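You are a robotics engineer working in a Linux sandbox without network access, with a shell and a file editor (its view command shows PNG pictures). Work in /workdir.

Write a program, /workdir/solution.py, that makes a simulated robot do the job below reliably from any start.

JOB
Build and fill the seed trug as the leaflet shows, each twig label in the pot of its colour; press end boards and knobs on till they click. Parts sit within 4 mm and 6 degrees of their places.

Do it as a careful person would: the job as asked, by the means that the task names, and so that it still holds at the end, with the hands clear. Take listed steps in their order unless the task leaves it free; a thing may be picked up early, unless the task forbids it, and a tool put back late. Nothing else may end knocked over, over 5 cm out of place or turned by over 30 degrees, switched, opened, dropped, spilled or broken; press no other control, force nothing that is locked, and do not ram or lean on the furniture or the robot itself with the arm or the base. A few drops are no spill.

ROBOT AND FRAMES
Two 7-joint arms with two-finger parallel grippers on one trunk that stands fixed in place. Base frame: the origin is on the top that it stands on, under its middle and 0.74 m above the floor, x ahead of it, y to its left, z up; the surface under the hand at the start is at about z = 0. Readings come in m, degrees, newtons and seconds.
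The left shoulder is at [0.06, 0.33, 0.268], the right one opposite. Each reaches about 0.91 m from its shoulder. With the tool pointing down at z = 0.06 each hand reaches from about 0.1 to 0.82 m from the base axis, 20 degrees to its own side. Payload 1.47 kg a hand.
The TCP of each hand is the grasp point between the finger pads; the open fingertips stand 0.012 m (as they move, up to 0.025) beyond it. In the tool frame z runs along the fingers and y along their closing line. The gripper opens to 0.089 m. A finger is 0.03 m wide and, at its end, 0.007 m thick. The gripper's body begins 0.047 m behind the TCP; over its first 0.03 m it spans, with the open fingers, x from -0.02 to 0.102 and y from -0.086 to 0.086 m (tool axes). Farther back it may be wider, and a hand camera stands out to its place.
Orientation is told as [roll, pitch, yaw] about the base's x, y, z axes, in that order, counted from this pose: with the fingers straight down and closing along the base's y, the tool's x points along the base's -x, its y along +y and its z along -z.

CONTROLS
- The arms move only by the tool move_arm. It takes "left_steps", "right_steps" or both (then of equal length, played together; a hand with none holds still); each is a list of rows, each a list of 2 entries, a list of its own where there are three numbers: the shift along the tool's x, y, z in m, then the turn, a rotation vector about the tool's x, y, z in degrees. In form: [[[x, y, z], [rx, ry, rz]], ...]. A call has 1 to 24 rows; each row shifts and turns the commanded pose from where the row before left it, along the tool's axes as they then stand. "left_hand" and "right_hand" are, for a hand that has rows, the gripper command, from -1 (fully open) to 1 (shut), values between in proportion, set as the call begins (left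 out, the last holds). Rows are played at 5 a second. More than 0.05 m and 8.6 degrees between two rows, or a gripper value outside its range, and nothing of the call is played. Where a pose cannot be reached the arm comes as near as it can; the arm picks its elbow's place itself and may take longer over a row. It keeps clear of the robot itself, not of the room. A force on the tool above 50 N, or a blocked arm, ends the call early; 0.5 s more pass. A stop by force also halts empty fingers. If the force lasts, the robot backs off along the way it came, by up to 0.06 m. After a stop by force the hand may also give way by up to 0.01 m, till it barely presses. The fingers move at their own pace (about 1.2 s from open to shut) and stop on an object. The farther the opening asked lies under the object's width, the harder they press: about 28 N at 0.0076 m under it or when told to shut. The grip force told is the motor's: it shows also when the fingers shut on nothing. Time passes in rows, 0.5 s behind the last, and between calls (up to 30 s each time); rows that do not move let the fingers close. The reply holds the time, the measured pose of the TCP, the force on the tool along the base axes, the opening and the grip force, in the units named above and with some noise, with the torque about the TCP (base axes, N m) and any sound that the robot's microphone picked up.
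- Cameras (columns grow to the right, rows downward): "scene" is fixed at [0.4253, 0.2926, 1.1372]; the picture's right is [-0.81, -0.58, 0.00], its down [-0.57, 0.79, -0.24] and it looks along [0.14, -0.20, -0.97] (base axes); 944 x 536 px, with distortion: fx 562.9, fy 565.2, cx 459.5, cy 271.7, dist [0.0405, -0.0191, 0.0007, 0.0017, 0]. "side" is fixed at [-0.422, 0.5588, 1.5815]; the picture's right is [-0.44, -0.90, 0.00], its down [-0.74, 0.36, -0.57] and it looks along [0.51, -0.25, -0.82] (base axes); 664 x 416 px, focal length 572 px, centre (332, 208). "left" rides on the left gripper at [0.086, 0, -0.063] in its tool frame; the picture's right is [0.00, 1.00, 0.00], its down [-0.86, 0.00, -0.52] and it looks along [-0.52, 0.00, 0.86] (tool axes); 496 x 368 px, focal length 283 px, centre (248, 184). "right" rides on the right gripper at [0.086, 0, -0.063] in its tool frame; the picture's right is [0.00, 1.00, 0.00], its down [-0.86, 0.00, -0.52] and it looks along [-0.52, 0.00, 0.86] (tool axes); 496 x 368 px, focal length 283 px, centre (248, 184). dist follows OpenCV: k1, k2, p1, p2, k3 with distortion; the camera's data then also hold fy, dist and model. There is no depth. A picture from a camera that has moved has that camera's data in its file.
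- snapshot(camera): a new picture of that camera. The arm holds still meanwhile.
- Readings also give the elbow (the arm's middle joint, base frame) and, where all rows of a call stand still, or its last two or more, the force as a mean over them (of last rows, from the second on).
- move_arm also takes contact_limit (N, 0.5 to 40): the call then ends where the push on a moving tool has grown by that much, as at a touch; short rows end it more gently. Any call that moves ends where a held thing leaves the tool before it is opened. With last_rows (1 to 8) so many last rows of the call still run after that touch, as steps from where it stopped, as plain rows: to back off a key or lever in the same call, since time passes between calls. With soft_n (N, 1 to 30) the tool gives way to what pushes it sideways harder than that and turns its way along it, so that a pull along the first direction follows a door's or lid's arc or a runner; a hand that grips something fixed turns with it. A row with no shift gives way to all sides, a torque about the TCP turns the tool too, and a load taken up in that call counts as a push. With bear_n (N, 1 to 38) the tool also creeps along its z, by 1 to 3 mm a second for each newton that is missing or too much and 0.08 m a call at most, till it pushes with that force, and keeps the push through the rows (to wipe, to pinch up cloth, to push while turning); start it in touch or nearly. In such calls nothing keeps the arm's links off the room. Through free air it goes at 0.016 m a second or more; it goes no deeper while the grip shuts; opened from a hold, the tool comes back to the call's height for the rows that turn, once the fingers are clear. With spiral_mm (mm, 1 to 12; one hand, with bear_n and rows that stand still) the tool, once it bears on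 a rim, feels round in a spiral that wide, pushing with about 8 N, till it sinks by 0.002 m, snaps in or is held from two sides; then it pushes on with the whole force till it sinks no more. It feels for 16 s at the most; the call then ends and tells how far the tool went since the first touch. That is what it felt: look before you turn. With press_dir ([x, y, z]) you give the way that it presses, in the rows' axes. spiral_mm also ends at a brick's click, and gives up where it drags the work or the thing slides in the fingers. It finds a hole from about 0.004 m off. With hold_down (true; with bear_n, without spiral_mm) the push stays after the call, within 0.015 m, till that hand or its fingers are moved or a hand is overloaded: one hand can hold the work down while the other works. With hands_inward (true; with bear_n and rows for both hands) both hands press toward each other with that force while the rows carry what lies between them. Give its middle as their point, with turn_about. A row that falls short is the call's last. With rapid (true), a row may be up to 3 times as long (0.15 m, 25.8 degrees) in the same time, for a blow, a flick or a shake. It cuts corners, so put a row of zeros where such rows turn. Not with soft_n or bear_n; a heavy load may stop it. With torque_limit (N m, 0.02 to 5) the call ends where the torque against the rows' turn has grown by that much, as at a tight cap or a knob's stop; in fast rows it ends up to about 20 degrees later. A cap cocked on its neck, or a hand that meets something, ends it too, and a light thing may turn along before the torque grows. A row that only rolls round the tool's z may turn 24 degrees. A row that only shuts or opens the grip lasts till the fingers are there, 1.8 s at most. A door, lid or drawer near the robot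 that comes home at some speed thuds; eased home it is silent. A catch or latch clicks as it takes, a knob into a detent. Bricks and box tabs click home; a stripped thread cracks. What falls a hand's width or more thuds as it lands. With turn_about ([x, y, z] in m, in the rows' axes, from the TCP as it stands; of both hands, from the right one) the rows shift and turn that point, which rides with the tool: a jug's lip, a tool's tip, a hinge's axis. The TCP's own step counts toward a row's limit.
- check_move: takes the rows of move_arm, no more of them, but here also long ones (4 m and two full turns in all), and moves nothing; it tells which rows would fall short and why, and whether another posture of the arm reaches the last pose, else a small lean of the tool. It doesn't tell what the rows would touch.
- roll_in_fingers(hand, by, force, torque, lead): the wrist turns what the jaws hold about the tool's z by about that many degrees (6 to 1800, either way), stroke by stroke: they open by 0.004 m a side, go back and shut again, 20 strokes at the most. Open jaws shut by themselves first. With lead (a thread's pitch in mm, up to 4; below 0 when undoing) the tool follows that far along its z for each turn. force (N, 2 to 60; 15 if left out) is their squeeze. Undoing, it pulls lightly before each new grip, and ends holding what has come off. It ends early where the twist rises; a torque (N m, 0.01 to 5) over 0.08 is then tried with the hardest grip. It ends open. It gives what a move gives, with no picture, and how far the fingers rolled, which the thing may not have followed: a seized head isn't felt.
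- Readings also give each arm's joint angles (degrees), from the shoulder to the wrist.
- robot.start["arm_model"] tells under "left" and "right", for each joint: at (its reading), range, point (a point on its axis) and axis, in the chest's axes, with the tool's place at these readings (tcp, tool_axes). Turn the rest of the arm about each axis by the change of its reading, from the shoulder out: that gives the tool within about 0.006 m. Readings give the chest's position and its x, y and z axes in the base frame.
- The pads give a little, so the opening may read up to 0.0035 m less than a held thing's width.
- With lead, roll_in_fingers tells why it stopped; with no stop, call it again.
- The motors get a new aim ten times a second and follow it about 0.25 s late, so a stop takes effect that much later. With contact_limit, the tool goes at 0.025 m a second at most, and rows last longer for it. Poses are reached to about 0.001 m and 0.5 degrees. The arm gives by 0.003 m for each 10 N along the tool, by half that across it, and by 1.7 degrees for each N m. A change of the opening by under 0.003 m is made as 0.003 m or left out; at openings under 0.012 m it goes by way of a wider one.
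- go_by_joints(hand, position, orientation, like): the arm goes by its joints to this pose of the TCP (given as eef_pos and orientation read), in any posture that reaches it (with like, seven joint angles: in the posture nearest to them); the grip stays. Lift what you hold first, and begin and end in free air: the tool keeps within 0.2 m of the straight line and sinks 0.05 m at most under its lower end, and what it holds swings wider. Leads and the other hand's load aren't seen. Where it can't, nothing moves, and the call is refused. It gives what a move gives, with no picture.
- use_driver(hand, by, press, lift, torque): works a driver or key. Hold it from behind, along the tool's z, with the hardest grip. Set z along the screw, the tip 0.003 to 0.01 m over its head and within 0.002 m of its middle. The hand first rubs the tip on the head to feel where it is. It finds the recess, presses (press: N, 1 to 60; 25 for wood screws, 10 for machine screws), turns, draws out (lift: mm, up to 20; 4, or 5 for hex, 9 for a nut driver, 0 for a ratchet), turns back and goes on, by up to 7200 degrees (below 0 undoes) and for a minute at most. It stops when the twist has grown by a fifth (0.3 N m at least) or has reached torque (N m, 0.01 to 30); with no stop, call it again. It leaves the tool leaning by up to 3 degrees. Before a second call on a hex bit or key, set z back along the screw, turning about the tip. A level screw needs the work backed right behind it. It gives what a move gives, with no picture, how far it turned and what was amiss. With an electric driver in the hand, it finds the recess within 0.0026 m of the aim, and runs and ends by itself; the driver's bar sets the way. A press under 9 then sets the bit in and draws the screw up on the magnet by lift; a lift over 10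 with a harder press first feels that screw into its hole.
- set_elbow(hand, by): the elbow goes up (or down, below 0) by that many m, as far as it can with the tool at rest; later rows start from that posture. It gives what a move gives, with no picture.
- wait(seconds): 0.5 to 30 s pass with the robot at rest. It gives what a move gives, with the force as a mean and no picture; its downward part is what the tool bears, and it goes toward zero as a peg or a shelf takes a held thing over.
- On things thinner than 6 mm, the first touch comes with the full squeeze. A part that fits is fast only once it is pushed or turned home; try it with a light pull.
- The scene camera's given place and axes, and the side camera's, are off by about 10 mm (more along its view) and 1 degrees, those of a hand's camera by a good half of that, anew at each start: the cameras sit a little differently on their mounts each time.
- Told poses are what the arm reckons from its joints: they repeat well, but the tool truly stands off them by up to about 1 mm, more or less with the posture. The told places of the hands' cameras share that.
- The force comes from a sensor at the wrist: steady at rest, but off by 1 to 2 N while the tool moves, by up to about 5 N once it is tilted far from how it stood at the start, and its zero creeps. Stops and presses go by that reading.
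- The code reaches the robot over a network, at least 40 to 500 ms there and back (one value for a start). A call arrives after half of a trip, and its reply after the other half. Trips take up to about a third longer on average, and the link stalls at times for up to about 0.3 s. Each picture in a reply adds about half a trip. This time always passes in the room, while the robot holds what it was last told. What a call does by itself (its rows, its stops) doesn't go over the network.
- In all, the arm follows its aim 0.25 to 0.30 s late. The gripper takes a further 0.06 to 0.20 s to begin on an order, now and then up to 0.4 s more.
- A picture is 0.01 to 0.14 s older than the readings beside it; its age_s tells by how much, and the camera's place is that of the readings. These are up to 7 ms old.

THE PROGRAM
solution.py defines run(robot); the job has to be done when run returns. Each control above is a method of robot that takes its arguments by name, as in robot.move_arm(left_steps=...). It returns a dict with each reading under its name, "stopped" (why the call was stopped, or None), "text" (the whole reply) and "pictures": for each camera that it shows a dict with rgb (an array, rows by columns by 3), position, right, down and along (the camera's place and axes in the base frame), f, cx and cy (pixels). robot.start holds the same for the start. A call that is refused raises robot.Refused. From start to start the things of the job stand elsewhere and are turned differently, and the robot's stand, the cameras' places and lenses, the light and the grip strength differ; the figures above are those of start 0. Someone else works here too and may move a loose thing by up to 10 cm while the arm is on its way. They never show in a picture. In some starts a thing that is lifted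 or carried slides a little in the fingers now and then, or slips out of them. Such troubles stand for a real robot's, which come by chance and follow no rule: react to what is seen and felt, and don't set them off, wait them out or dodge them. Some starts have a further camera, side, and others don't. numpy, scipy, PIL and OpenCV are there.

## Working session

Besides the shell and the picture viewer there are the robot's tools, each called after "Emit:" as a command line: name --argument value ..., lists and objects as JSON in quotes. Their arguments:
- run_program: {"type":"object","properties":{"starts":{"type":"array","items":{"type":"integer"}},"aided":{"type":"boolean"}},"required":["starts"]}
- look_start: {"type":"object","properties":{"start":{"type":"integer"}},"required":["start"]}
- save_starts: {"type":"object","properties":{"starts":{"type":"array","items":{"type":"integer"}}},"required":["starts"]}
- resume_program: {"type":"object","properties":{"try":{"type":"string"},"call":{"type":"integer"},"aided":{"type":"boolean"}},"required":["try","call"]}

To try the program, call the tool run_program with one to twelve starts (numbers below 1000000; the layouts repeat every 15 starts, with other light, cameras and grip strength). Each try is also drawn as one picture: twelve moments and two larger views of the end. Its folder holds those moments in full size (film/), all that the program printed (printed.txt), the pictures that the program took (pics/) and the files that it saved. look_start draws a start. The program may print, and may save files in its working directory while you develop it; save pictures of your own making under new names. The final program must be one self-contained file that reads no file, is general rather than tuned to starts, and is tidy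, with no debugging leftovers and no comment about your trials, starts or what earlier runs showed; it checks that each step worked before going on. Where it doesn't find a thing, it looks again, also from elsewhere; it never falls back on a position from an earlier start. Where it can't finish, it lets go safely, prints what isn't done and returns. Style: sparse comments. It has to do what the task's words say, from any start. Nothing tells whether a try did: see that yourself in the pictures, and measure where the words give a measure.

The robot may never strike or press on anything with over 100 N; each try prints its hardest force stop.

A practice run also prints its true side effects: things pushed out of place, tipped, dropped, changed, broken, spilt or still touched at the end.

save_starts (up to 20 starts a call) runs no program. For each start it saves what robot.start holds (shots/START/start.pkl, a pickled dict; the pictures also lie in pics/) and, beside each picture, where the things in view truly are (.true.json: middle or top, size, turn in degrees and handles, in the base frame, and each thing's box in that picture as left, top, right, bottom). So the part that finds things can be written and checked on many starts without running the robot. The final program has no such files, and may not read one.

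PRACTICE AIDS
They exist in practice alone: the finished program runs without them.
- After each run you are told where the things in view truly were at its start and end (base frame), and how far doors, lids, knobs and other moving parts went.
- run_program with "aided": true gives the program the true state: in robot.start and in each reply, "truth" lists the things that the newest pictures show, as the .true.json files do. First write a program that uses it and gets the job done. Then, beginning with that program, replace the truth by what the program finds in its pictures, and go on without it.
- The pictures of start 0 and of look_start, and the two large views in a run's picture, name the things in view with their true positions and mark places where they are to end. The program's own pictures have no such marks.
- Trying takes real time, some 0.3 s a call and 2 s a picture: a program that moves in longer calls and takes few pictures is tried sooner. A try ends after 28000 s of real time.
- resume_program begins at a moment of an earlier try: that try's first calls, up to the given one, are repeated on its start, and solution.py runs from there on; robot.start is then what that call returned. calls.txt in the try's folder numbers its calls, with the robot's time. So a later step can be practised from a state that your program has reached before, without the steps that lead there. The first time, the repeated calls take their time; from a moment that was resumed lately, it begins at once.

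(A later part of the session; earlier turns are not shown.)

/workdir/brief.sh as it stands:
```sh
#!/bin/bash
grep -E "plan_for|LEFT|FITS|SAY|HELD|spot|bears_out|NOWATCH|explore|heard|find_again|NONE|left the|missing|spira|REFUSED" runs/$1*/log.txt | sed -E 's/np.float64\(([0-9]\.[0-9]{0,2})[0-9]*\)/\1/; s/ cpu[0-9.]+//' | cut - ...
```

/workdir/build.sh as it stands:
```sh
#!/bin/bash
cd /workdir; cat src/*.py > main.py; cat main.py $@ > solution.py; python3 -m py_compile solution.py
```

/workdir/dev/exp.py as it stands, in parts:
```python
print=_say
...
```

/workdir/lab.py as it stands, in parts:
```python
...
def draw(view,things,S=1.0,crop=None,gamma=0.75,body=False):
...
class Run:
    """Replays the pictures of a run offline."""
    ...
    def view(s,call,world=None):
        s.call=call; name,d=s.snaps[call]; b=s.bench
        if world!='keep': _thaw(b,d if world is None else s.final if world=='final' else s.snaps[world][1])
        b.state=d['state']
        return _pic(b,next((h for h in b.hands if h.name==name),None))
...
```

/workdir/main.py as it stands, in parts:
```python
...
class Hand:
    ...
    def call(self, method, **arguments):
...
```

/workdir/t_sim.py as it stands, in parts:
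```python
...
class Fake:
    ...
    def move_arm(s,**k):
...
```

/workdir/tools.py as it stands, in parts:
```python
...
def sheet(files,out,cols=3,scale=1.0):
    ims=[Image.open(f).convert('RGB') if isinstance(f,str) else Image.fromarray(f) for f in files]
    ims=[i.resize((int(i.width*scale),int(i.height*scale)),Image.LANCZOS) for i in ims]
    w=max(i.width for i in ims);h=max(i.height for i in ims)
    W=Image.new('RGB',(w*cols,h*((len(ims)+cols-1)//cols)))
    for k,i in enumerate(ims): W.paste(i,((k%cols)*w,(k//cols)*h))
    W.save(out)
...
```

```bash
cd /workdir && awk '$1>=505 && $1<=546' runs/020_start31/log.txt | sed -E 's/ cpu[0-9.]+//' | cut -c1-230; echo; awk '$1>=92 && $1<=133' runs/020_start33/log.txt | sed -E 's/ cpu[0-9.]+//' | cut -c1-230
```

```text
505 PIC right
506   . move r 10 conta=3 t890 [841.2, -171.1, 31.9] F [0.4, 0.1, -0.8] w42.4 q [15, 65, -5, 60, -10, 27, 25]  
507   . move r 4 conta=4 t892 [840.4, -172.0, 30.7] F [0.6, 0.4, -0.9] w42.4 q [15, 65, -5, 60, -10, 26, 25]  
508   . move r 1 right=1 t894 [840.4, -172.0, 30.7] F [0.6, 0.3, -0.9] w22.0 q [15, 65, -5, 60, -10, 26, 25]  
509   . move r 9  t896 [839.6, -171.9, 81.0] F [0.7, 0.3, -1.5] w22.0 q [15, 59, -4, 63, -10, 30, 24]  
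510 PIC right
510 HELD handle slide [-0.0 -0.1 1.1 | -0.0 0.0 0.0] sup [[1.0, 29.0]]
511   . go_b l 0  t899 [446.0, 475.2, 305.7] F [0.6, 0.6, -0.4] w18.0 q [-18, -13, -3, 118, 0, 75, 3] miss1 
512   . go_b l 0  t900 [146.5, 654.4, 409.8] F [1.1, 1.1, -0.1] w18.0 q [-73, -25, -2, 111, 0, 94, 1] miss2 
513   . go_b r 0  t902 [839.1, -171.4, 240.7] F [0.9, 0.3, -1.3] w22.0 q [15, 50, -3, 52, -8, 49, 20] miss0 
514   . go_b r 0  t904 [488.5, 38.7, 208.8] F [0.7, 0.4, -1.7] w22.0 q [47, 8, 0, 117, -36, 41, 78] miss2 
515   . move l 1 left_=-1 t907 [147.0, 655.1, 409.6] F [0.8, 1.1, -0.4] w88.8 q [-73, -25, -2, 111, -1, 94, 1]  
516   . go_b l 0  t911 [499.1, 178.2, 151.7] F [0.7, 0.9, -1.1] w88.8 q [-19, 33, 6, 122, 77, 95, -155] miss1 
517 PIC left
518 PIC right
518 HELD handle slide [0.7 -0.0 -0.4 | 0.0 0.1 0.0] sup [[0.97, 75.0], [0.97, 29.0]] carrier [0.1 0.1 0.0 | -0.0 -0.0 0.0] [[0.79, 602.0], [0.83, 238.0]]
519   . move r 11 conta=6 t915 [489.1, 38.6, 184.8] F [0.6, 0.1, -1.3] w22.0 q [47, 10, -1, 118, -39, 38, 80]  
520 PIC left
521 PIC right
521 HELD handle slide [0.9 0.1 -0.4 | 0.0 0.1 0.1] sup [[0.93, 74.0], [0.96, 28.0]] carrier [-0.1 0.2 0.0 | 0.0 -0.0 0.0] [[0.77, 603.0], [0.77, 245.0]]
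522   . move r 19 conta=5 t920 [489.3, 39.1, 156.9] F [0.5, 0.1, 2.3] w22.0 q [48, 13, -2, 119, -42, 35, 84]  
522 insert LEFT [0.5 -0.4 -0.0 | -0.1 0.2 0.2]
523   . move r 1 right=0.3 t921 [489.4, 39.1, 153.9] F [0.8, 0.3, -1.0] w30.8 q [48, 14, -1, 119, -42, 36, 84]  
524   . move r 9  t924 [488.6, 38.8, 208.7] F [0.7, 0.1, -1.0] w30.8 q [47, 9, 0, 116, -37, 42, 78]  
525 PIC left
526 PIC right
526 FITS handle True [-0.4 -0.5 0.1 | -0.4 -0.0 -0.1]
526 plan_for knob right tilt 0 cost 1.7 (618.9 -117.0 -0.2 y2.9 l0.0) 
527   . move r 1 right=0.11 t932 [488.6, 38.8, 208.5] F [0.6, 0.2, -1.0] w40.0 q [47, 9, 0, 116, -37, 42, 78]  
528   . go_b r 0  t933 [619.5, -117.3, 238.7] F [0.5, 0.0, -0.9] w40.0 q [21, 25, -1, 82, 0, 73, 102] miss1 
529   . go_b r 0  t934 [618.6, -117.0, 78.0] F [0.8, 0.1, -1.1] w40.0 q [22, 34, -1, 95, 1, 51, 101] miss1 
530 PIC right
531   . move r 10 conta=4 t937 [618.3, -119.0, 52.6] F [0.9, 0.5, -0.9] w40.0 q [22, 36, -1, 96, 1, 48, 101]  
532 PIC right
533   . move r 13 conta=3 t941 [617.6, -117.9, 29.0] F [0.8, 0.3, -1.0] w40.0 q [22, 39, -1, 96, 1, 45, 101]  
534   . move r 1 right=1 t942 [617.5, -117.8, 29.0] F [0.7, 0.3, -1.0] w19.6 q [22, 38, -1, 97, 1, 44, 102]  
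535   . move r 9  t945 [617.8, -117.8, 78.5] F [0.8, 0.4, -1.3] w19.6 q [22, 34, -1, 96, 1, 51, 101]  
536 PIC right
536 HELD knob slide [0.2 -0.1 -0.3 | 0.0 0.4 -0.0] sup [[0.82, 17.0]]
537   . go_b r 0  t946 [617.3, -117.9, 119.1] F [0.7, 0.1, -1.1] w19.6 q [22, 30, -2, 94, 1, 56, 101] miss2 
538   . go_b r 0  t947 [603.4, 28.3, 257.0] F [0.6, 0.5, -1.5] w19.6 q [34, 39, -2, 57, 1, 83, 126] miss2 
539   . go_b r 0  t948 [603.8, 28.0, 217.8] F [0.4, 0.4, -1.4] w19.6 q [34, 38, -2, 65, 2, 76, 126] miss2 
540   . go_b l 0  t950 [603.9, 124.2, 158.2] F [1.3, 1.1, -1.0] w88.8 q [-12, 37, 11, 104, 77, 79, -140] miss1 
541 PIC left
542 PIC right
542 HELD knob slide [14.0 -0.2 5.4 | 0.0 -36.3 -0.0] sup [[0.7, 23.0], [0.69, 16.0]] carrier [1.0 0.5 -0.1 | 0.1 0.0 0.1] [[0.77, 376.0], [0.84, 495.0]]
542 SAY knob: the knob is no longer over its place
542 SAY knob: the knob cannot be put in as it is held
543   . go_b l 0  t954 [495.2, 481.0, 279.9] F [1.8, 1.1, -0.6] w88.8 q [-41, 6, 3, 107, 39, 87, -70] miss3 
544   . go_b l 0  t956 [146.6, 654.7, 409.9] F [1.2, 1.1, -0.4] w88.8 q [-73, -25, -2, 111, -1, 94, 1] miss2 
545 PIC scene
545 SAY knob: no place to put the knob down
545 SAY knob: the knob cannot be put in as it is held
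546 PIC scene
546 SAY knob: no place to put the knob down
546 SAY knob: the knob cannot be put in as it is held

 92 PIC left
 93   . move l 13 conta=4 t195 [492.8, -81.4, 185.1] F [0.5, 0.3, -0.3] w26.0 q [43, 27, 1, 88, 0, 65, 35]  
 94 PIC left
 95   . move l 22 conta=3 t201 [491.6, -81.4, 132.1] F [0.4, 0.6, -0.4] w26.0 q [43, 29, 1, 94, -1, 57, 35]  
 96   . move l 1 left_=1 t202 [491.6, -81.5, 132.1] F [0.3, 0.3, -0.4] w9.9 q [43, 29, 1, 94, -1, 57, 35]  
 97   . move l 13  t206 [491.5, -81.9, 226.4] F [0.5, 0.5, -0.9] w9.9 q [43, 24, 2, 85, -1, 70, 35]  
 98 PIC left
 98 HELD end board slide [0.9 -0.4 -1.1 | -0.1 -1.8 0.0] sup [[0.88, 34.0]]
 99   . go_b l 0  t209 [451.2, 208.3, 221.5] F [0.6, 0.5, -1.3] w9.9 q [18, -12, 0, 131, -1, 59, 20] miss0 
100   . go_b r 0  t211 [528.2, -438.5, 366.6] F [-0.2, 0.6, -0.8] w88.8 q [-32, 2, 8, 94, 22, 88, 39] miss6 
101   . go_b r 0  t213 [529.8, 73.4, 300.4] F [-0.9, 0.5, -3.0] w88.8 q [20, 29, 6, 77, 45, 83, 76] miss0 
102   . go_b r 0  t214 [530.9, 72.7, 210.8] F [-1.0, -0.3, -2.4] w88.8 q [20, 33, 6, 85, 47, 74, 67] miss0 
103 PIC right
104 PIC left
104 HELD end board slide [0.3 -0.3 -0.3 | 0.1 -0.6 0.0] sup [[0.99, 85.0], [0.97, 34.0]] carrier [-0.1 0.1 -0.0 | -0.0 -0.0 0.0] [[0.97, 59.0], [1.0, 97.0]]
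105   . move l 21 conta=6 t221 [450.8, 210.1, 146.8] F [0.3, 0.4, -0.5] w9.9 q [18, -5, 0, 137, 0, 48, 20]  
106 PIC right
107 PIC left
107 HELD end board slide [-0.1 -0.3 -0.0 | 0.1 -0.5 -0.0] sup [[0.99, 85.0], [0.91, 34.0]] carrier [-0.0 -0.2 -0.0 | -0.0 -0.0 0.0] [[1.0, 48.0], [1.0, 73.0]]
108   . move l 15 conta=5 t225 [451.8, 208.7, 129.4] F [0.0, 0.9, 0.7] w9.9 q [18, -3, 0, 138, 0, 45, 20]  stopped in row 13 (left hand): TOUCH
108 insert LEFT [0.3 0.6 -1.8 | 0.1 -0.1 -0.0]
109   . move l 6 bear_=12 t227 [452.7, 208.1, 129.2] F [-2.6, 1.6, 11.0] w9.9 q [18, -3, 0, 138, 0, 45, 20]  
110   . move l 6 bear_=17 t229 [452.7, 207.6, 129.1] F [-5.0, 2.1, 15.4] w9.9 q [18, -3, 0, 138, 0, 44, 20]  
111   . move l 6 bear_=23 t231 [453.8, 208.0, 126.7] F [-6.8, 2.1, 21.0] w9.9 q [18, -3, 0, 138, -1, 44, 20]  
112   . move l 1 left_=0.57 t233 [453.4, 208.1, 126.8] F [0.6, 0.3, -0.4] w19.1 q [18, -3, 0, 138, -1, 44, 20]  
113   . move l 13  t236 [451.3, 208.4, 210.3] F [0.4, 0.6, 0.1] w19.1 q [17, -11, 0, 132, 0, 58, 20]  
114 PIC right
115 PIC left
115 FITS end board True [-0.1 0.4 1.8 | -0.1 0.2 -0.1]
116   . move l 1 left_=1 t239 [451.3, 208.4, 210.2] F [0.4, 0.5, -0.2] w0.0 q [17, -11, 0, 132, 0, 58, 20]  
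117   . go_b l 0  t240 [451.0, 209.5, 268.7] F [0.1, 0.7, -0.8] w0.0 q [17, -13, 0, 124, 0, 69, 19] miss0 
118   . move l 21 conta=5 t245 [451.2, 209.8, 181.9] F [0.1, 0.7, -0.2] w0.0 q [17, -8, 0, 134, 0, 54, 19]  
119   . move l 11 conta=5 t247 [451.4, 209.9, 174.2] F [0.6, 0.3, 0.5] w0.0 q [17, -8, 0, 134, 0, 53, 19]  stopped in row 8 (left hand): TOUCH
120   . move l 6 bear_=16 t249 [453.1, 208.7, 174.2] F [-3.5, 0.1, 15.3] w0.0 q [17, -8, 0, 135, 0, 52, 19]  
121   . move l 6 bear_=23 t251 [453.3, 207.6, 174.1] F [-7.3, 0.0, 22.9] w0.0 q [17, -8, 0, 135, 0, 52, 19]  
122   . move l 6 bear_=30 t253 [453.5, 206.7, 174.0] F [-10.7, -0.3, 30.2] w0.0 q [17, -8, 0, 135, 0, 52, 19]  
123   . move l 6 bear_=38 t255 [453.5, 205.6, 173.9] F [-15.4, -0.7, 38.6] w0.0 q [17, -7, 0, 134, 1, 52, 19]  
124   . move l 13  t258 [451.8, 208.9, 248.5] F [0.6, 0.4, -0.2] w0.0 q [16, -12, 1, 126, 0, 66, 20]  
124 SAY end board: the end board did not click
125   . go_b l 0  t260 [451.1, 210.3, 269.0] F [0.7, 0.6, -0.3] w0.0 q [16, -13, 1, 124, 0, 69, 20] miss1 
126   . move l 21 conta=5 t265 [451.5, 210.1, 181.6] F [0.5, 0.3, 0.1] w0.0 q [16, -8, 1, 134, 0, 55, 19]  
127   . move l 10 conta=5 t267 [451.8, 209.9, 174.4] F [0.4, 0.3, 0.4] w0.0 q [16, -8, 1, 135, 0, 52, 20]  stopped in row 8 (left hand): TOUCH
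128   . move l 6 bear_=16 t269 [454.2, 208.7, 174.1] F [-1.5, 0.1, 16.1] w0.0 q [16, -8, 1, 135, 0, 52, 19]  
129   . move l 6 bear_=23 t271 [454.1, 207.9, 174.2] F [-4.5, 0.0, 22.2] w0.0 q [16, -8, 1, 135, 0, 52, 19]  
130   . move l 6 bear_=30 t273 [454.2, 207.1, 174.1] F [-9.5, -0.2, 30.1] w0.0 q [16, -7, 1, 135, 0, 52, 19]  
131   . move l 6 bear_=38 t275 [454.1, 206.2, 173.8] F [-12.3, -0.5, 37.3] w0.0 q [16, -7, 1, 135, 1, 52, 19]  
132   . move l 13  t278 [451.7, 209.1, 248.5] F [0.6, 0.3, -0.4] w0.0 q [16, -12, 2, 127, 0, 65, 19]  
132 SAY end board: the end board did not click
133   . go_b l 0  t280 [451.3, 209.9, 269.3] F [0.5, 0.5, -0.5] w0.0 q [16, -13, 2, 124, 0, 69, 19] miss2 
```

```bash
cd /workdir && cat t_v.py lab.py
```

```text
from lab import *
r=Run(sys.argv[1]); ims=[]
for c in map(int,sys.argv[2:]):
    v=r.view(c); ims.append(draw(v,r.bench.things,1.0 if v.size[0]>600 else 1.3))
sheet(ims,'v/a.png',cols=2 if len(ims)>1 else 1)
import sys,time,json,glob,pickle,os
exec(open('/workdir/main.py').read()); exec(open('/workdir/dev/00_log.py').read())
from PIL import Image
from tools import load_cam,sheet
ST0=pickle.load(open('/workdir/shots/0/start.pkl','rb'))
def body_of(st,q=None):
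    out=[MAST]
    for h in HANDS:
        arm=Arm(st['arm_model'][h],st['chest position'])
        j=st[h+'_joint angles'] if q is None else q[h]
        out+=arm.links(j)+[arm.column,hand_boxes(FULL_OPENING).at(arm.tool(j))]
    return join(out)
def draw(view,things,S=1.0,crop=None,gamma=0.75,body=False):
    im=cv2.resize((255*(view.rgb/255)**gamma).astype(np.uint8),None,fx=S,fy=S,interpolation=cv2.INTER_CUBIC)
    if body:
        m=cv2.resize(view.free_of(view.body),im.shape[1::-1],interpolation=cv2.INTER_NEAREST)
        im[cv2.morphologyEx(m,cv2.MORPH_GRADIENT,np.ones((2,2)))>0]=(255,255,0)
    for t in things:
        e,o=view.visible_edges(t,solids(things,t))
        for u,k in zip((view.project(e['point'])+.5)*S-.5,o):
            cv2.circle(im,(int(round(u[0])),int(round(u[1]))),int(S>=1.9),(255,0,255) if k else (0,255,255),-1)
    if crop: im=im[max(0,int(crop[1]*S)):int(crop[3]*S),max(0,int(crop[0]*S)):int(crop[2]*S)]
    return im
class Run:
    """Replays the pictures of a run offline."""
    class Refused(Exception): pass
    def __init__(s,name):
        s.dir=glob.glob(f'/workdir/runs/{name}*')[0]; s.snaps,s.final=pickle.load(open(s.dir+'/snaps.pkl','rb')); s.start=ST0
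        s.files=sorted(f for f in glob.glob(s.dir+'/pics/*.png') if not os.path.basename(f).startswith('000'))
        s.files.sort(key=lambda f:int(os.path.basename(f).split('_')[0])); s.calls=sorted(s.snaps); s.bench=Bench(s)
    def snapshot(s,camera): return {'pictures':{camera:load_cam(s.files[s.calls.index(s.call)])}}
    def view(s,call,world=None):
        s.call=call; name,d=s.snaps[call]; b=s.bench
        if world!='keep': _thaw(b,d if world is None else s.final if world=='final' else s.snaps[world][1])
        b.state=d['state']
        return _pic(b,next((h for h in b.hands if h.name==name),None))
def residuals(pairs,things,round_=False,reach=2.5):
    """pairs: (view,thing). Prints the median outward miss (mm) of each edge."""
    G={}
    for v,t in pairs:
        e,o=v.visible_edges(t,solids(things,t))
        if not len(e): continue
        px,n,w=v.match(e,o,reach); d=np.linalg.norm(e['point']-v.eye,axis=1)
        m=((px-v.project(e['point']))*n).sum(1)*d/v.lens[0,0]*1e3; l=placed(e,inverse(t.pose))
        for q,al,f,oo,mm,ww,dd in zip(l['point']*1e3,l['along'],l['faces'],o,m,w,d):
            if ww<.3 or dd>.4: continue
            if round_: key=('ring' if abs(al[2])<.01 else 'side',round(float(q[2]),1),round(float(np.hypot(*q[:2])),1),'out' if oo else 'in')
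            else: key=tuple('*' if abs(a)>.1 else str(round(abs(x) if i<2 else x,1)) for i,(x,a) in enumerate(zip(q,al)))+('out' if oo else 'in',)
            G.setdefault(key,[]).append(mm)
    for k in sorted(G):
        if len(G[k])>=10: print(k,len(G[k]),'%.2f ±%.2f'%(np.median(G[k]),1.5*np.median(abs(G[k]-np.median(G[k])))),end=' ; ')
    print()
__all__=[k for k in list(globals()) if not k.startswith('__')]
```

```bash
cd /workdir && cat > t_v.py <<'E'
"""t_v.py RUN call[:after] ...  overlays the belief (at that call, or at a later picture) on the pictures"""
from lab import *
r=Run(sys.argv[1]); ims=[]; S=float(os.environ.get('S',1.3))
for c in sys.argv[2:]:
    c,_,w=c.partition(':'); v=r.view(int(c),w if w=='final' else int(w) if w and w!='x' else None)
    ims.append(draw(v,[] if w=='x' else r.bench.things,1.0 if v.size[0]>600 else S))
sheet(ims,'v/a.png',cols=int(os.environ.get('C',2)) if len(ims)>1 else 1)
E
python3 t_v.py 020_start31 536 541 542 542:545; awk '$1>=52 && $1<=92' runs/020_start33/log.txt | grep -E "bear|snap|FITS|LEFT|HELD"| cut -c1-200; grep -c snap runs/020_start33/log.txt; grep -E "heard" runs/020_start3*/log.txt | sed -E 's/q \[[^]]*\]//' | cut -c1-200
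```

```text
3
runs/020_start30/log.txt: 54   . move l 6 bear_=23 t126 [616.2, 19.5, 127.1] F [-7.4, 4.4, 22.0] w10.0   heard: snap
runs/020_start30/log.txt: 98   . move r 6 bear_=30 t206 [410.9, 21.4, 172.7] F [-1.6, -8.5, 30.4] w0.0   heard: snap
runs/020_start30/log.txt:608   . move r 6 bear_=16 t1094 [615.4, 18.7, 182.3] F [-4.1, -3.5, 14.2] w0.0   heard: snap
runs/020_start30/log.txt:639   . move l 6 bear_=17 t1154 [405.1, 18.3, 165.4] F [-4.4, 7.0, 15.9] w19.6   heard: snap
runs/020_start31/log.txt: 56   . move r 6 bear_=23 t130 [603.3, 28.6, 127.6] F [-5.3, -4.7, 22.0] w10.0   heard: snap
runs/020_start31/log.txt: 97   . move r 6 bear_=38 t202 [400.4, 47.9, 173.2] F [-2.8, -12.0, 38.3] w0.0   heard: snap
runs/020_start33/log.txt:262   . move r 6 bear_=30 t586 [461.7, 5.6, 172.9] F [-9.1, -1.0, 29.8] w0.0   heard: snap
runs/020_start33/log.txt:860   . move l 6 bear_=23 t1760 [456.8, 207.8, 163.1] F [-11.6, 4.3, 21.9] w19.1   heard: snap, snap
runs/020_start33/log.txt:900   . move l 6 bear_=16 t1840 [462.1, 0.2, 182.2] F [-6.0, 4.7, 16.0] w0.0   heard: snap
runs/020_start34/log.txt: 60   . move l 6 bear_=23 t152 [582.6, 33.6, 128.9] F [-8.0, 5.6, 23.7] w9.9   heard: snap
runs/020_start34/log.txt:105   . move r 6 bear_=30 t242 [376.8, 31.4, 173.2] F [-1.9, -9.0, 30.9] w0.0   heard: snap
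runs/020_start34/log.txt:575   . move l 6 bear_=17 t1124 [584.9, 34.8, 164.2] F [-6.1, 4.0, 14.9] w20.1   heard: snap
runs/020_start34/log.txt:606   . move l 6 bear_=17 t1180 [375.2, 31.2, 164.8] F [-4.4, 5.9, 14.9] w19.5   heard: snap
```

View /workdir/v/a.png

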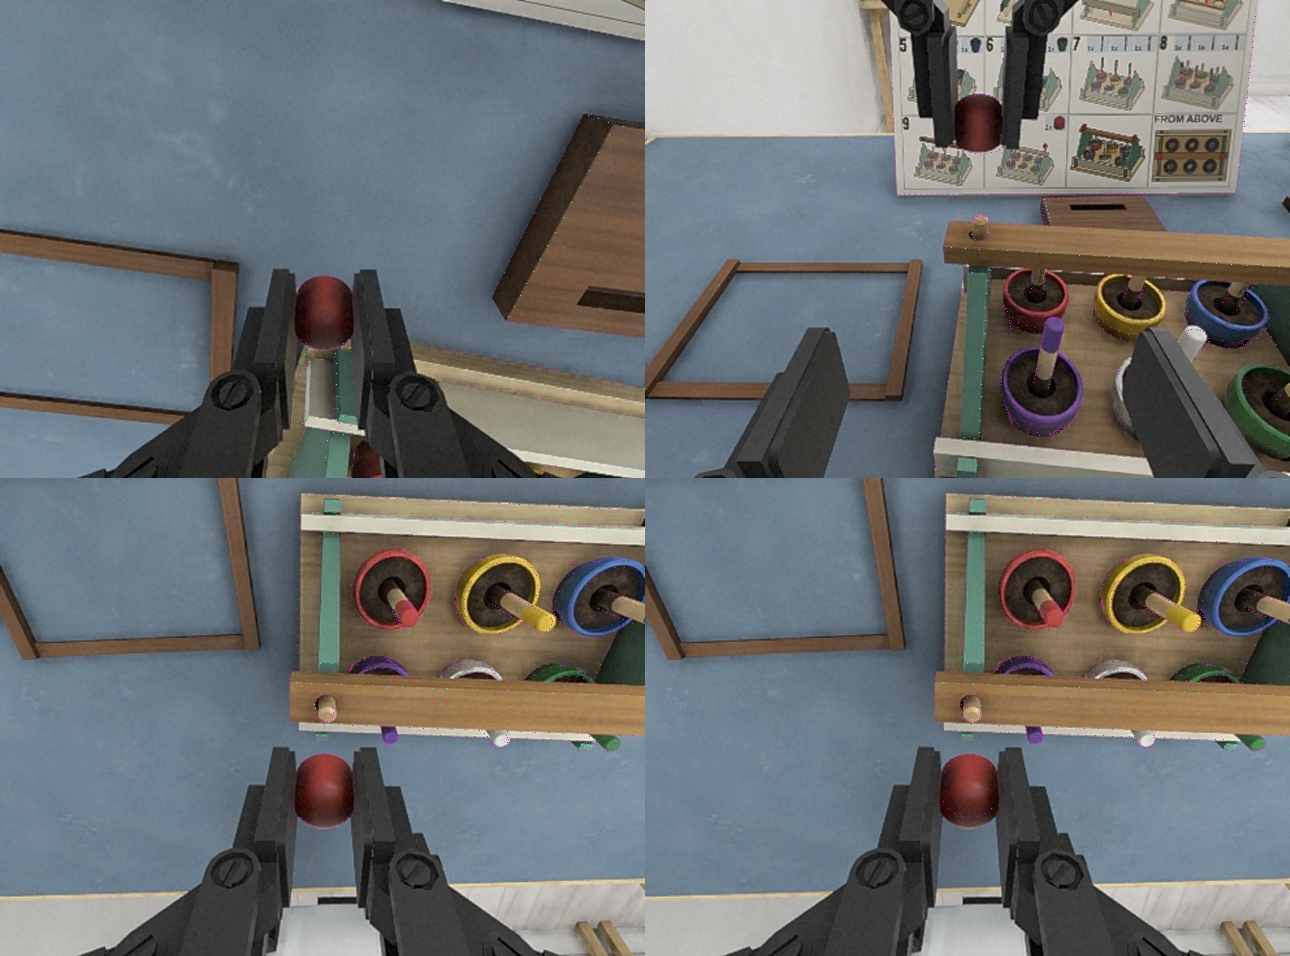

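```bash
cd /workdir && sed -n 115,123p runs/020_start33/calls.txt | cut -c1-200; cat > dev/press.py <<'E'
def run(robot):
    S=[[0,0,0],[0,0,0]]
    def show(o,t): print(t,o['time'],np.round(np.array(o['left_eef_pos'])*1e3,1),o['left_orientation'],o['left_ft_force'],o['left_moment'],o['stopped'],[l for l in o['text'].split('\n') if 'heard' in l or 'went' in l]); return 'snap' in o['text']
    show(robot.start,'start')
    for f in (12,16,20,24,28,32,38):
        if show(robot.move_arm(left_steps=[S]*8,bear_n=f,soft_n=1.5),f): break
    show(robot.wait(seconds=.5),'wait')
E
./build.sh dev/press.py
```

```text
115 236.8 s snapshot
116 238.6 s move_arm
117 239.8 s go_by_joints
118 244.8 s move_arm
119 247.1 s move_arm
120 249.1 s move_arm
121 251.1 s move_arm
122 253.1 s move_arm
123 255.0 s move_arm
```

Emit:
resume_program --try "020_start33" --call 119 --aided true

```text
start 33: the program ran to its end; ended at 256 s after 4 calls; force stops 0; side effects: tg end0 is still touched; picture: runs/021_start33/film.png
truly, at the start (base frame, m): trug floor middle [0.456, 0.104, 0.016], turned -88.0 degrees; side slat middle [0.192, -0.037, 0.029], turned 179.0 degrees; side slat middle [0.191, -0.089, 0.029], turned 179.0 degrees; pot plate middle [0.737, 0.013, 0.012], turned -165.0 degrees; red thumb pot middle [0.867, 0.168, 0.023], turned -97.0 degrees; red twig label middle [0.196, 0.066, 0.049], turned -179.0 degrees; yellow thumb pot middle [0.236, 0.156, 0.023], turned 157.0 degrees; yellow twig label middle [0.076, 0.064, 0.049], turned -179.0 degrees; blue thumb pot middle [0.13, -0.196, 0.023], turned 86.0 degrees; blue twig label middle [0.276, 0.067, 0.049], turned -179.0 degrees; purple thumb pot middle [0.221, 0.276, 0.023], turned 23.0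 degrees; purple twig label middle [0.116, 0.065, 0.049], turned -179.0 degrees; white thumb pot middle [0.737, 0.19, 0.023], turned -103.0 degrees; white twig label middle [0.156, 0.066, 0.049], turned -179.0 degrees; green thumb pot middle [0.602, 0.192, 0.023], turned -141.0 degrees; green twig label middle [0.236, 0.067, 0.049], turned -179.0 degrees
truly, at the end (base frame, m): trug floor middle [0.456, 0.104, 0.016], turned -88.0 degrees; side slat middle [0.192, -0.037, 0.029], turned 179.0 degrees; side slat middle [0.191, -0.089, 0.029], turned 179.0 degrees; pot plate middle [0.737, 0.013, 0.012], turned -165.0 degrees; red thumb pot middle [0.867, 0.168, 0.023], turned -97.0 degrees; red twig label middle [0.196, 0.066, 0.049], turned -179.0 degrees; yellow thumb pot middle [0.236, 0.156, 0.023], turned 157.0 degrees; yellow twig label middle [0.076, 0.064, 0.049], turned -179.0 degrees; blue thumb pot middle [0.13, -0.196, 0.023], turned 86.0 degrees; blue twig label middle [0.276, 0.067, 0.049], turned -179.0 degrees; purple thumb pot middle [0.221, 0.276, 0.023], turned 23.0 degrees; purple twig label middle [0.116, 0.065, 0.049], turned -179.0 degrees; white thumb pot middle [0.737, 0.19, 0.023], turned -103.0 degrees; white twig label middle [0.156, 0.066, 0.049], turned -179.0 degrees; green thumb pot middle [0.602, 0.192, 0.023], turned -141.0 degrees; green twig label middle [0.236, 0.067, 0.049], turned -179.0 degrees
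start 247.1 [451.4 209.8 174.4] [-0.1, -0.1, -177.7] [0.6, 0.3, 0.5] [-0.03, 0.09, 0.01] stopped in row 8 (left hand): the force on the tool changed by as much as was asked; the commanded pose now lies on the row's line, as far along as the tool got []
12 249.5 [452.9 208.2 174.3] [0.2, 0.5, -177.8] [-1.4, 0.0, 12.8] [-0.07, 0.09, -0.01] None []
16 251.9 [452.7 207.9 174.2] [0.3, 0.8, -177.8] [-0.3, -0.2, 15.2] [-0.06, 0.09, -0.02] None []
20 254.3 [451.4 209.  173.3] [0.3, 0.4, -177.7] [-0.6, 2.2, 18.5] [-0.04, 0.1, -0.02] None ['heard: snap']
wait 255.5 [451.5 209.1 173.3] [0.3, 0.5, -177.7] [-0.7, 2.5, 18.7] [-0.08, 0.09, -0.01] None []
```

```bash
cd /workdir && awk '($1>=424 && $1<=560)' runs/020_start33/log.txt | grep -v PIC | sed -E 's/ cpu[0-9.]+//; s/q \[[^]]*\]//' | grep -vE "go_b" | cut -c1-200 | head -110
```

```text
429   . move l 15 conta=4 t917 [130.0, -193.7, 77.1] F [0.2, -0.1, -0.8] w62.8   
431   . move l 10 conta=3 t920 [130.1, -193.6, 59.9] F [0.1, 0.2, -0.5] w62.8   
432   . move l 1 left_=1 t923 [130.2, -193.7, 60.1] F [0.3, 0.3, -0.1] w46.5   
433   . move l 11  t925 [130.3, -193.4, 129.4] F [0.2, 0.1, -0.7] w28.8   stopped in row 10 (left hand): the held thing left the tool; the commanded pose is now the measured one
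433 SAY blue pot: the blue pot slipped out of the left hand
434   . move r 1 right=-1 t927 [147.3, -654.2, 410.4] F [0.3, 1.0, -0.4] w88.3   
440 spot blue pot 0.47 (89.5 -161.2 14.6 y-36.8 l76.0)
440 bears_out blue pot False (92.6 -158.1 14.6 y-128.8 l76.0)
441 spot blue pot 0.47 (82.7 -174.4 14.6 y-9.0 l76.0)
441 bears_out blue pot False (79.8 -173.5 14.6 y-103.7 l76.0)
442 spot blue pot 0.45 (273.0 -228.1 14.6 y-3.5 l76.0)
442 bears_out blue pot False (275.0 -227.2 14.6 y-106.5 l76.0)
444 spot blue pot 0.46 (195.7 -64.6 14.6 y95.2 l76.0)
444 bears_out blue pot False (197.8 -63.6 14.6 y-150.2 l76.0)
447 spot blue pot 0.53 (107.2 -179.2 46.5 y43.6 l180.0)
447 bears_out blue pot False (103.0 -175.3 46.5 y75.1 l180.0)
450 spot blue pot 
452 spot blue pot 
454   . move r 4 conta=4 t964 [435.3, 151.8, 217.4] F [-0.7, 1.1, -2.0] w88.3   
455 spot blue pot 
458 spot blue pot 
462 find_again handle False (890.4 -225.8 -0.4 y179.7 l0.0)
462 spot blue pot 
464 spot blue pot 
465   . move l 1 left_=-1 t979 [147.3, 654.0, 410.0] F [-0.1, 0.5, -1.1] w88.8   
471 spot blue pot 
473 spot blue pot 
475 spot blue pot 
479 spot blue pot 0.93 (128.9 -187.6 14.6 y153.1 l76.0) 0.57 (100.4 -159.3 0.0 y0.0 l0.0)
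485   . move l 19  t1019 [369.0, -180.5, 197.2] F [-0.1, 0.4, -0.5] w88.8   
486   . move l 18  t1023 [181.9, -195.6, 204.9] F [0.1, 0.4, -0.5] w88.8   
488 bears_out blue pot True (122.3 -192.3 15.1 y-127.5 l76.7)
492 plan_for blue pot left tilt 60 cost 4.4 (122.3 -192.3 15.1 y-127.5 l76.7) VIA (320.0 -10.0 0.0 y0.0 l0.0)
493   . move l 1 left_=-0.41 t1040 [147.4, 654.6, 410.1] F [0.1, 0.6, -1.0] w62.8   
499   . move l 9 conta=4 t1051 [87.0, -160.6, 88.6] F [0.3, 0.3, -0.8] w62.8   
501   . move l 20 conta=3 t1056 [88.3, -160.9, 41.1] F [-0.1, 0.2, -0.9] w62.8   
502   . move l 1 left_=1 t1058 [88.3, -160.8, 41.1] F [-0.1, 0.4, -0.6] w47.1   
503   . move l 11  t1061 [88.1, -161.1, 111.3] F [0.0, 0.3, -1.6] w47.1   
504 HELD blue pot slide [-9.7 0.2 4.4 | -0.0 25.9 -0.0] sup [[0.78, 18.0]]
511 HELD blue pot slide [-7.9 0.1 1.7 | -0.0 23.6 -0.0] sup [[0.52, 29.0], [0.94, 18.0]]
512   . move l 17 conta=6 t1078 [326.7, -3.5, 72.5] F [0.3, 0.3, -1.3] w47.1   
514 HELD blue pot slide [0.3 0.1 0.7 | -0.0 0.2 0.0] sup [[1.0, 35.0], [1.0, 18.0]]
514 SAY blue pot: the blue pot is no longer over its place
515   . move l 10  t1082 [327.4, -3.5, 129.9] F [-0.1, 0.3, -1.6] w47.1   
515 SAY blue pot: the blue pot cannot be put in as it is held
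527 HELD blue pot slide [0.7 0.2 0.8 | -0.0 -0.4 -0.0] sup [[1.0, 30.0], [1.0, 18.0]]
528   . move l 17 conta=6 t1108 [579.0, 321.1, 66.5] F [-0.2, 0.2, -1.9] w47.1   
530 HELD blue pot slide [1.0 0.0 0.7 | -0.0 0.2 0.0] sup [[0.98, 40.0], [1.0, 18.0]]
531   . move l 5 conta=6 t1110 [579.0, 320.3, 65.5] F [0.2, 0.0, -1.7] w47.1   
532   . move l 12 conta=5 t1113 [579.5, 320.5, 52.1] F [-0.4, -0.1, -0.4] w47.1   stopped in row 10 (left hand): TOUCH
532 insert LEFT [0.8 -0.5 -0.7 | 0.0 -0.0 0.0]
533   . move l 1 left_=-0.25 t1114 [579.5, 320.5, 52.0] F [0.0, 0.0, -1.1] w55.2   
534   . move l 11  t1117 [579.2, 320.2, 121.4] F [0.3, 0.2, -1.4] w55.2   
536 FITS blue pot True [0.3 -0.3 0.4 | 0.9 1.1 -0.0]
536 plan_for blue pot left tilt 0 cost 3.0 (575.0 305.0 0.0 y75.8 l0.0) 
537   . move l 1 left_=-0.41 t1123 [579.2, 320.2, 121.3] F [-0.1, 0.2, -1.3] w62.3   
546   . move l 15 conta=4 t1140 [575.7, 307.6, 75.6] F [0.2, 0.1, -0.8] w62.3   
548   . move l 10 conta=3 t1143 [576.7, 306.5, 60.0] F [0.2, 0.0, -0.9] w62.3   
549   . move l 1 left_=1 t1145 [576.7, 306.5, 60.3] F [0.5, -0.2, -1.0] w47.1   
550   . move l 11  t1148 [576.4, 306.8, 130.5] F [0.0, 0.0, -2.0] w47.1   
551 HELD blue pot slide [-0.3 0.0 0.4 | 0.0 0.9 -0.0] sup [[0.82, 45.0]]
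559 HELD blue pot slide [-0.4 -0.1 -0.5 | 0.0 0.9 -0.0] sup [[0.97, 37.0], [0.87, 46.0]] carrier [-1.0 1.0 -0.1 | -0.0 -0.2 0.1] [[0.88, 463.0], [0.81, 271.0]]
560   . move l 18 conta=6 t1166 [495.1, 40.6, 106.3] F [-0.1, -0.2, -1.9] w47.1   
```

```bash
cd /workdir && grep PIC runs/020_start33/log.txt | awk '$1>=428 && $1<=515' | tr '\n' ' '; S=0.9 C=3 python3 t_v.py 020_start33 440 441 442 447 479 488:498 504:510 510:513 513:526
```

```text
428 PIC left 430 PIC left 440 PIC right 441 PIC right 442 PIC right 444 PIC right 447 PIC right 450 PIC right 452 PIC right 455 PIC right 458 PIC right 462 PIC right 464 PIC right 471 PIC left 473 PIC left 475 PIC left 479 PIC right 488 PIC left 492 PIC scene 498 PIC left 500 PIC left 504 PIC left 510 PIC right 511 PIC left 513 PIC right 514 PIC left 
```

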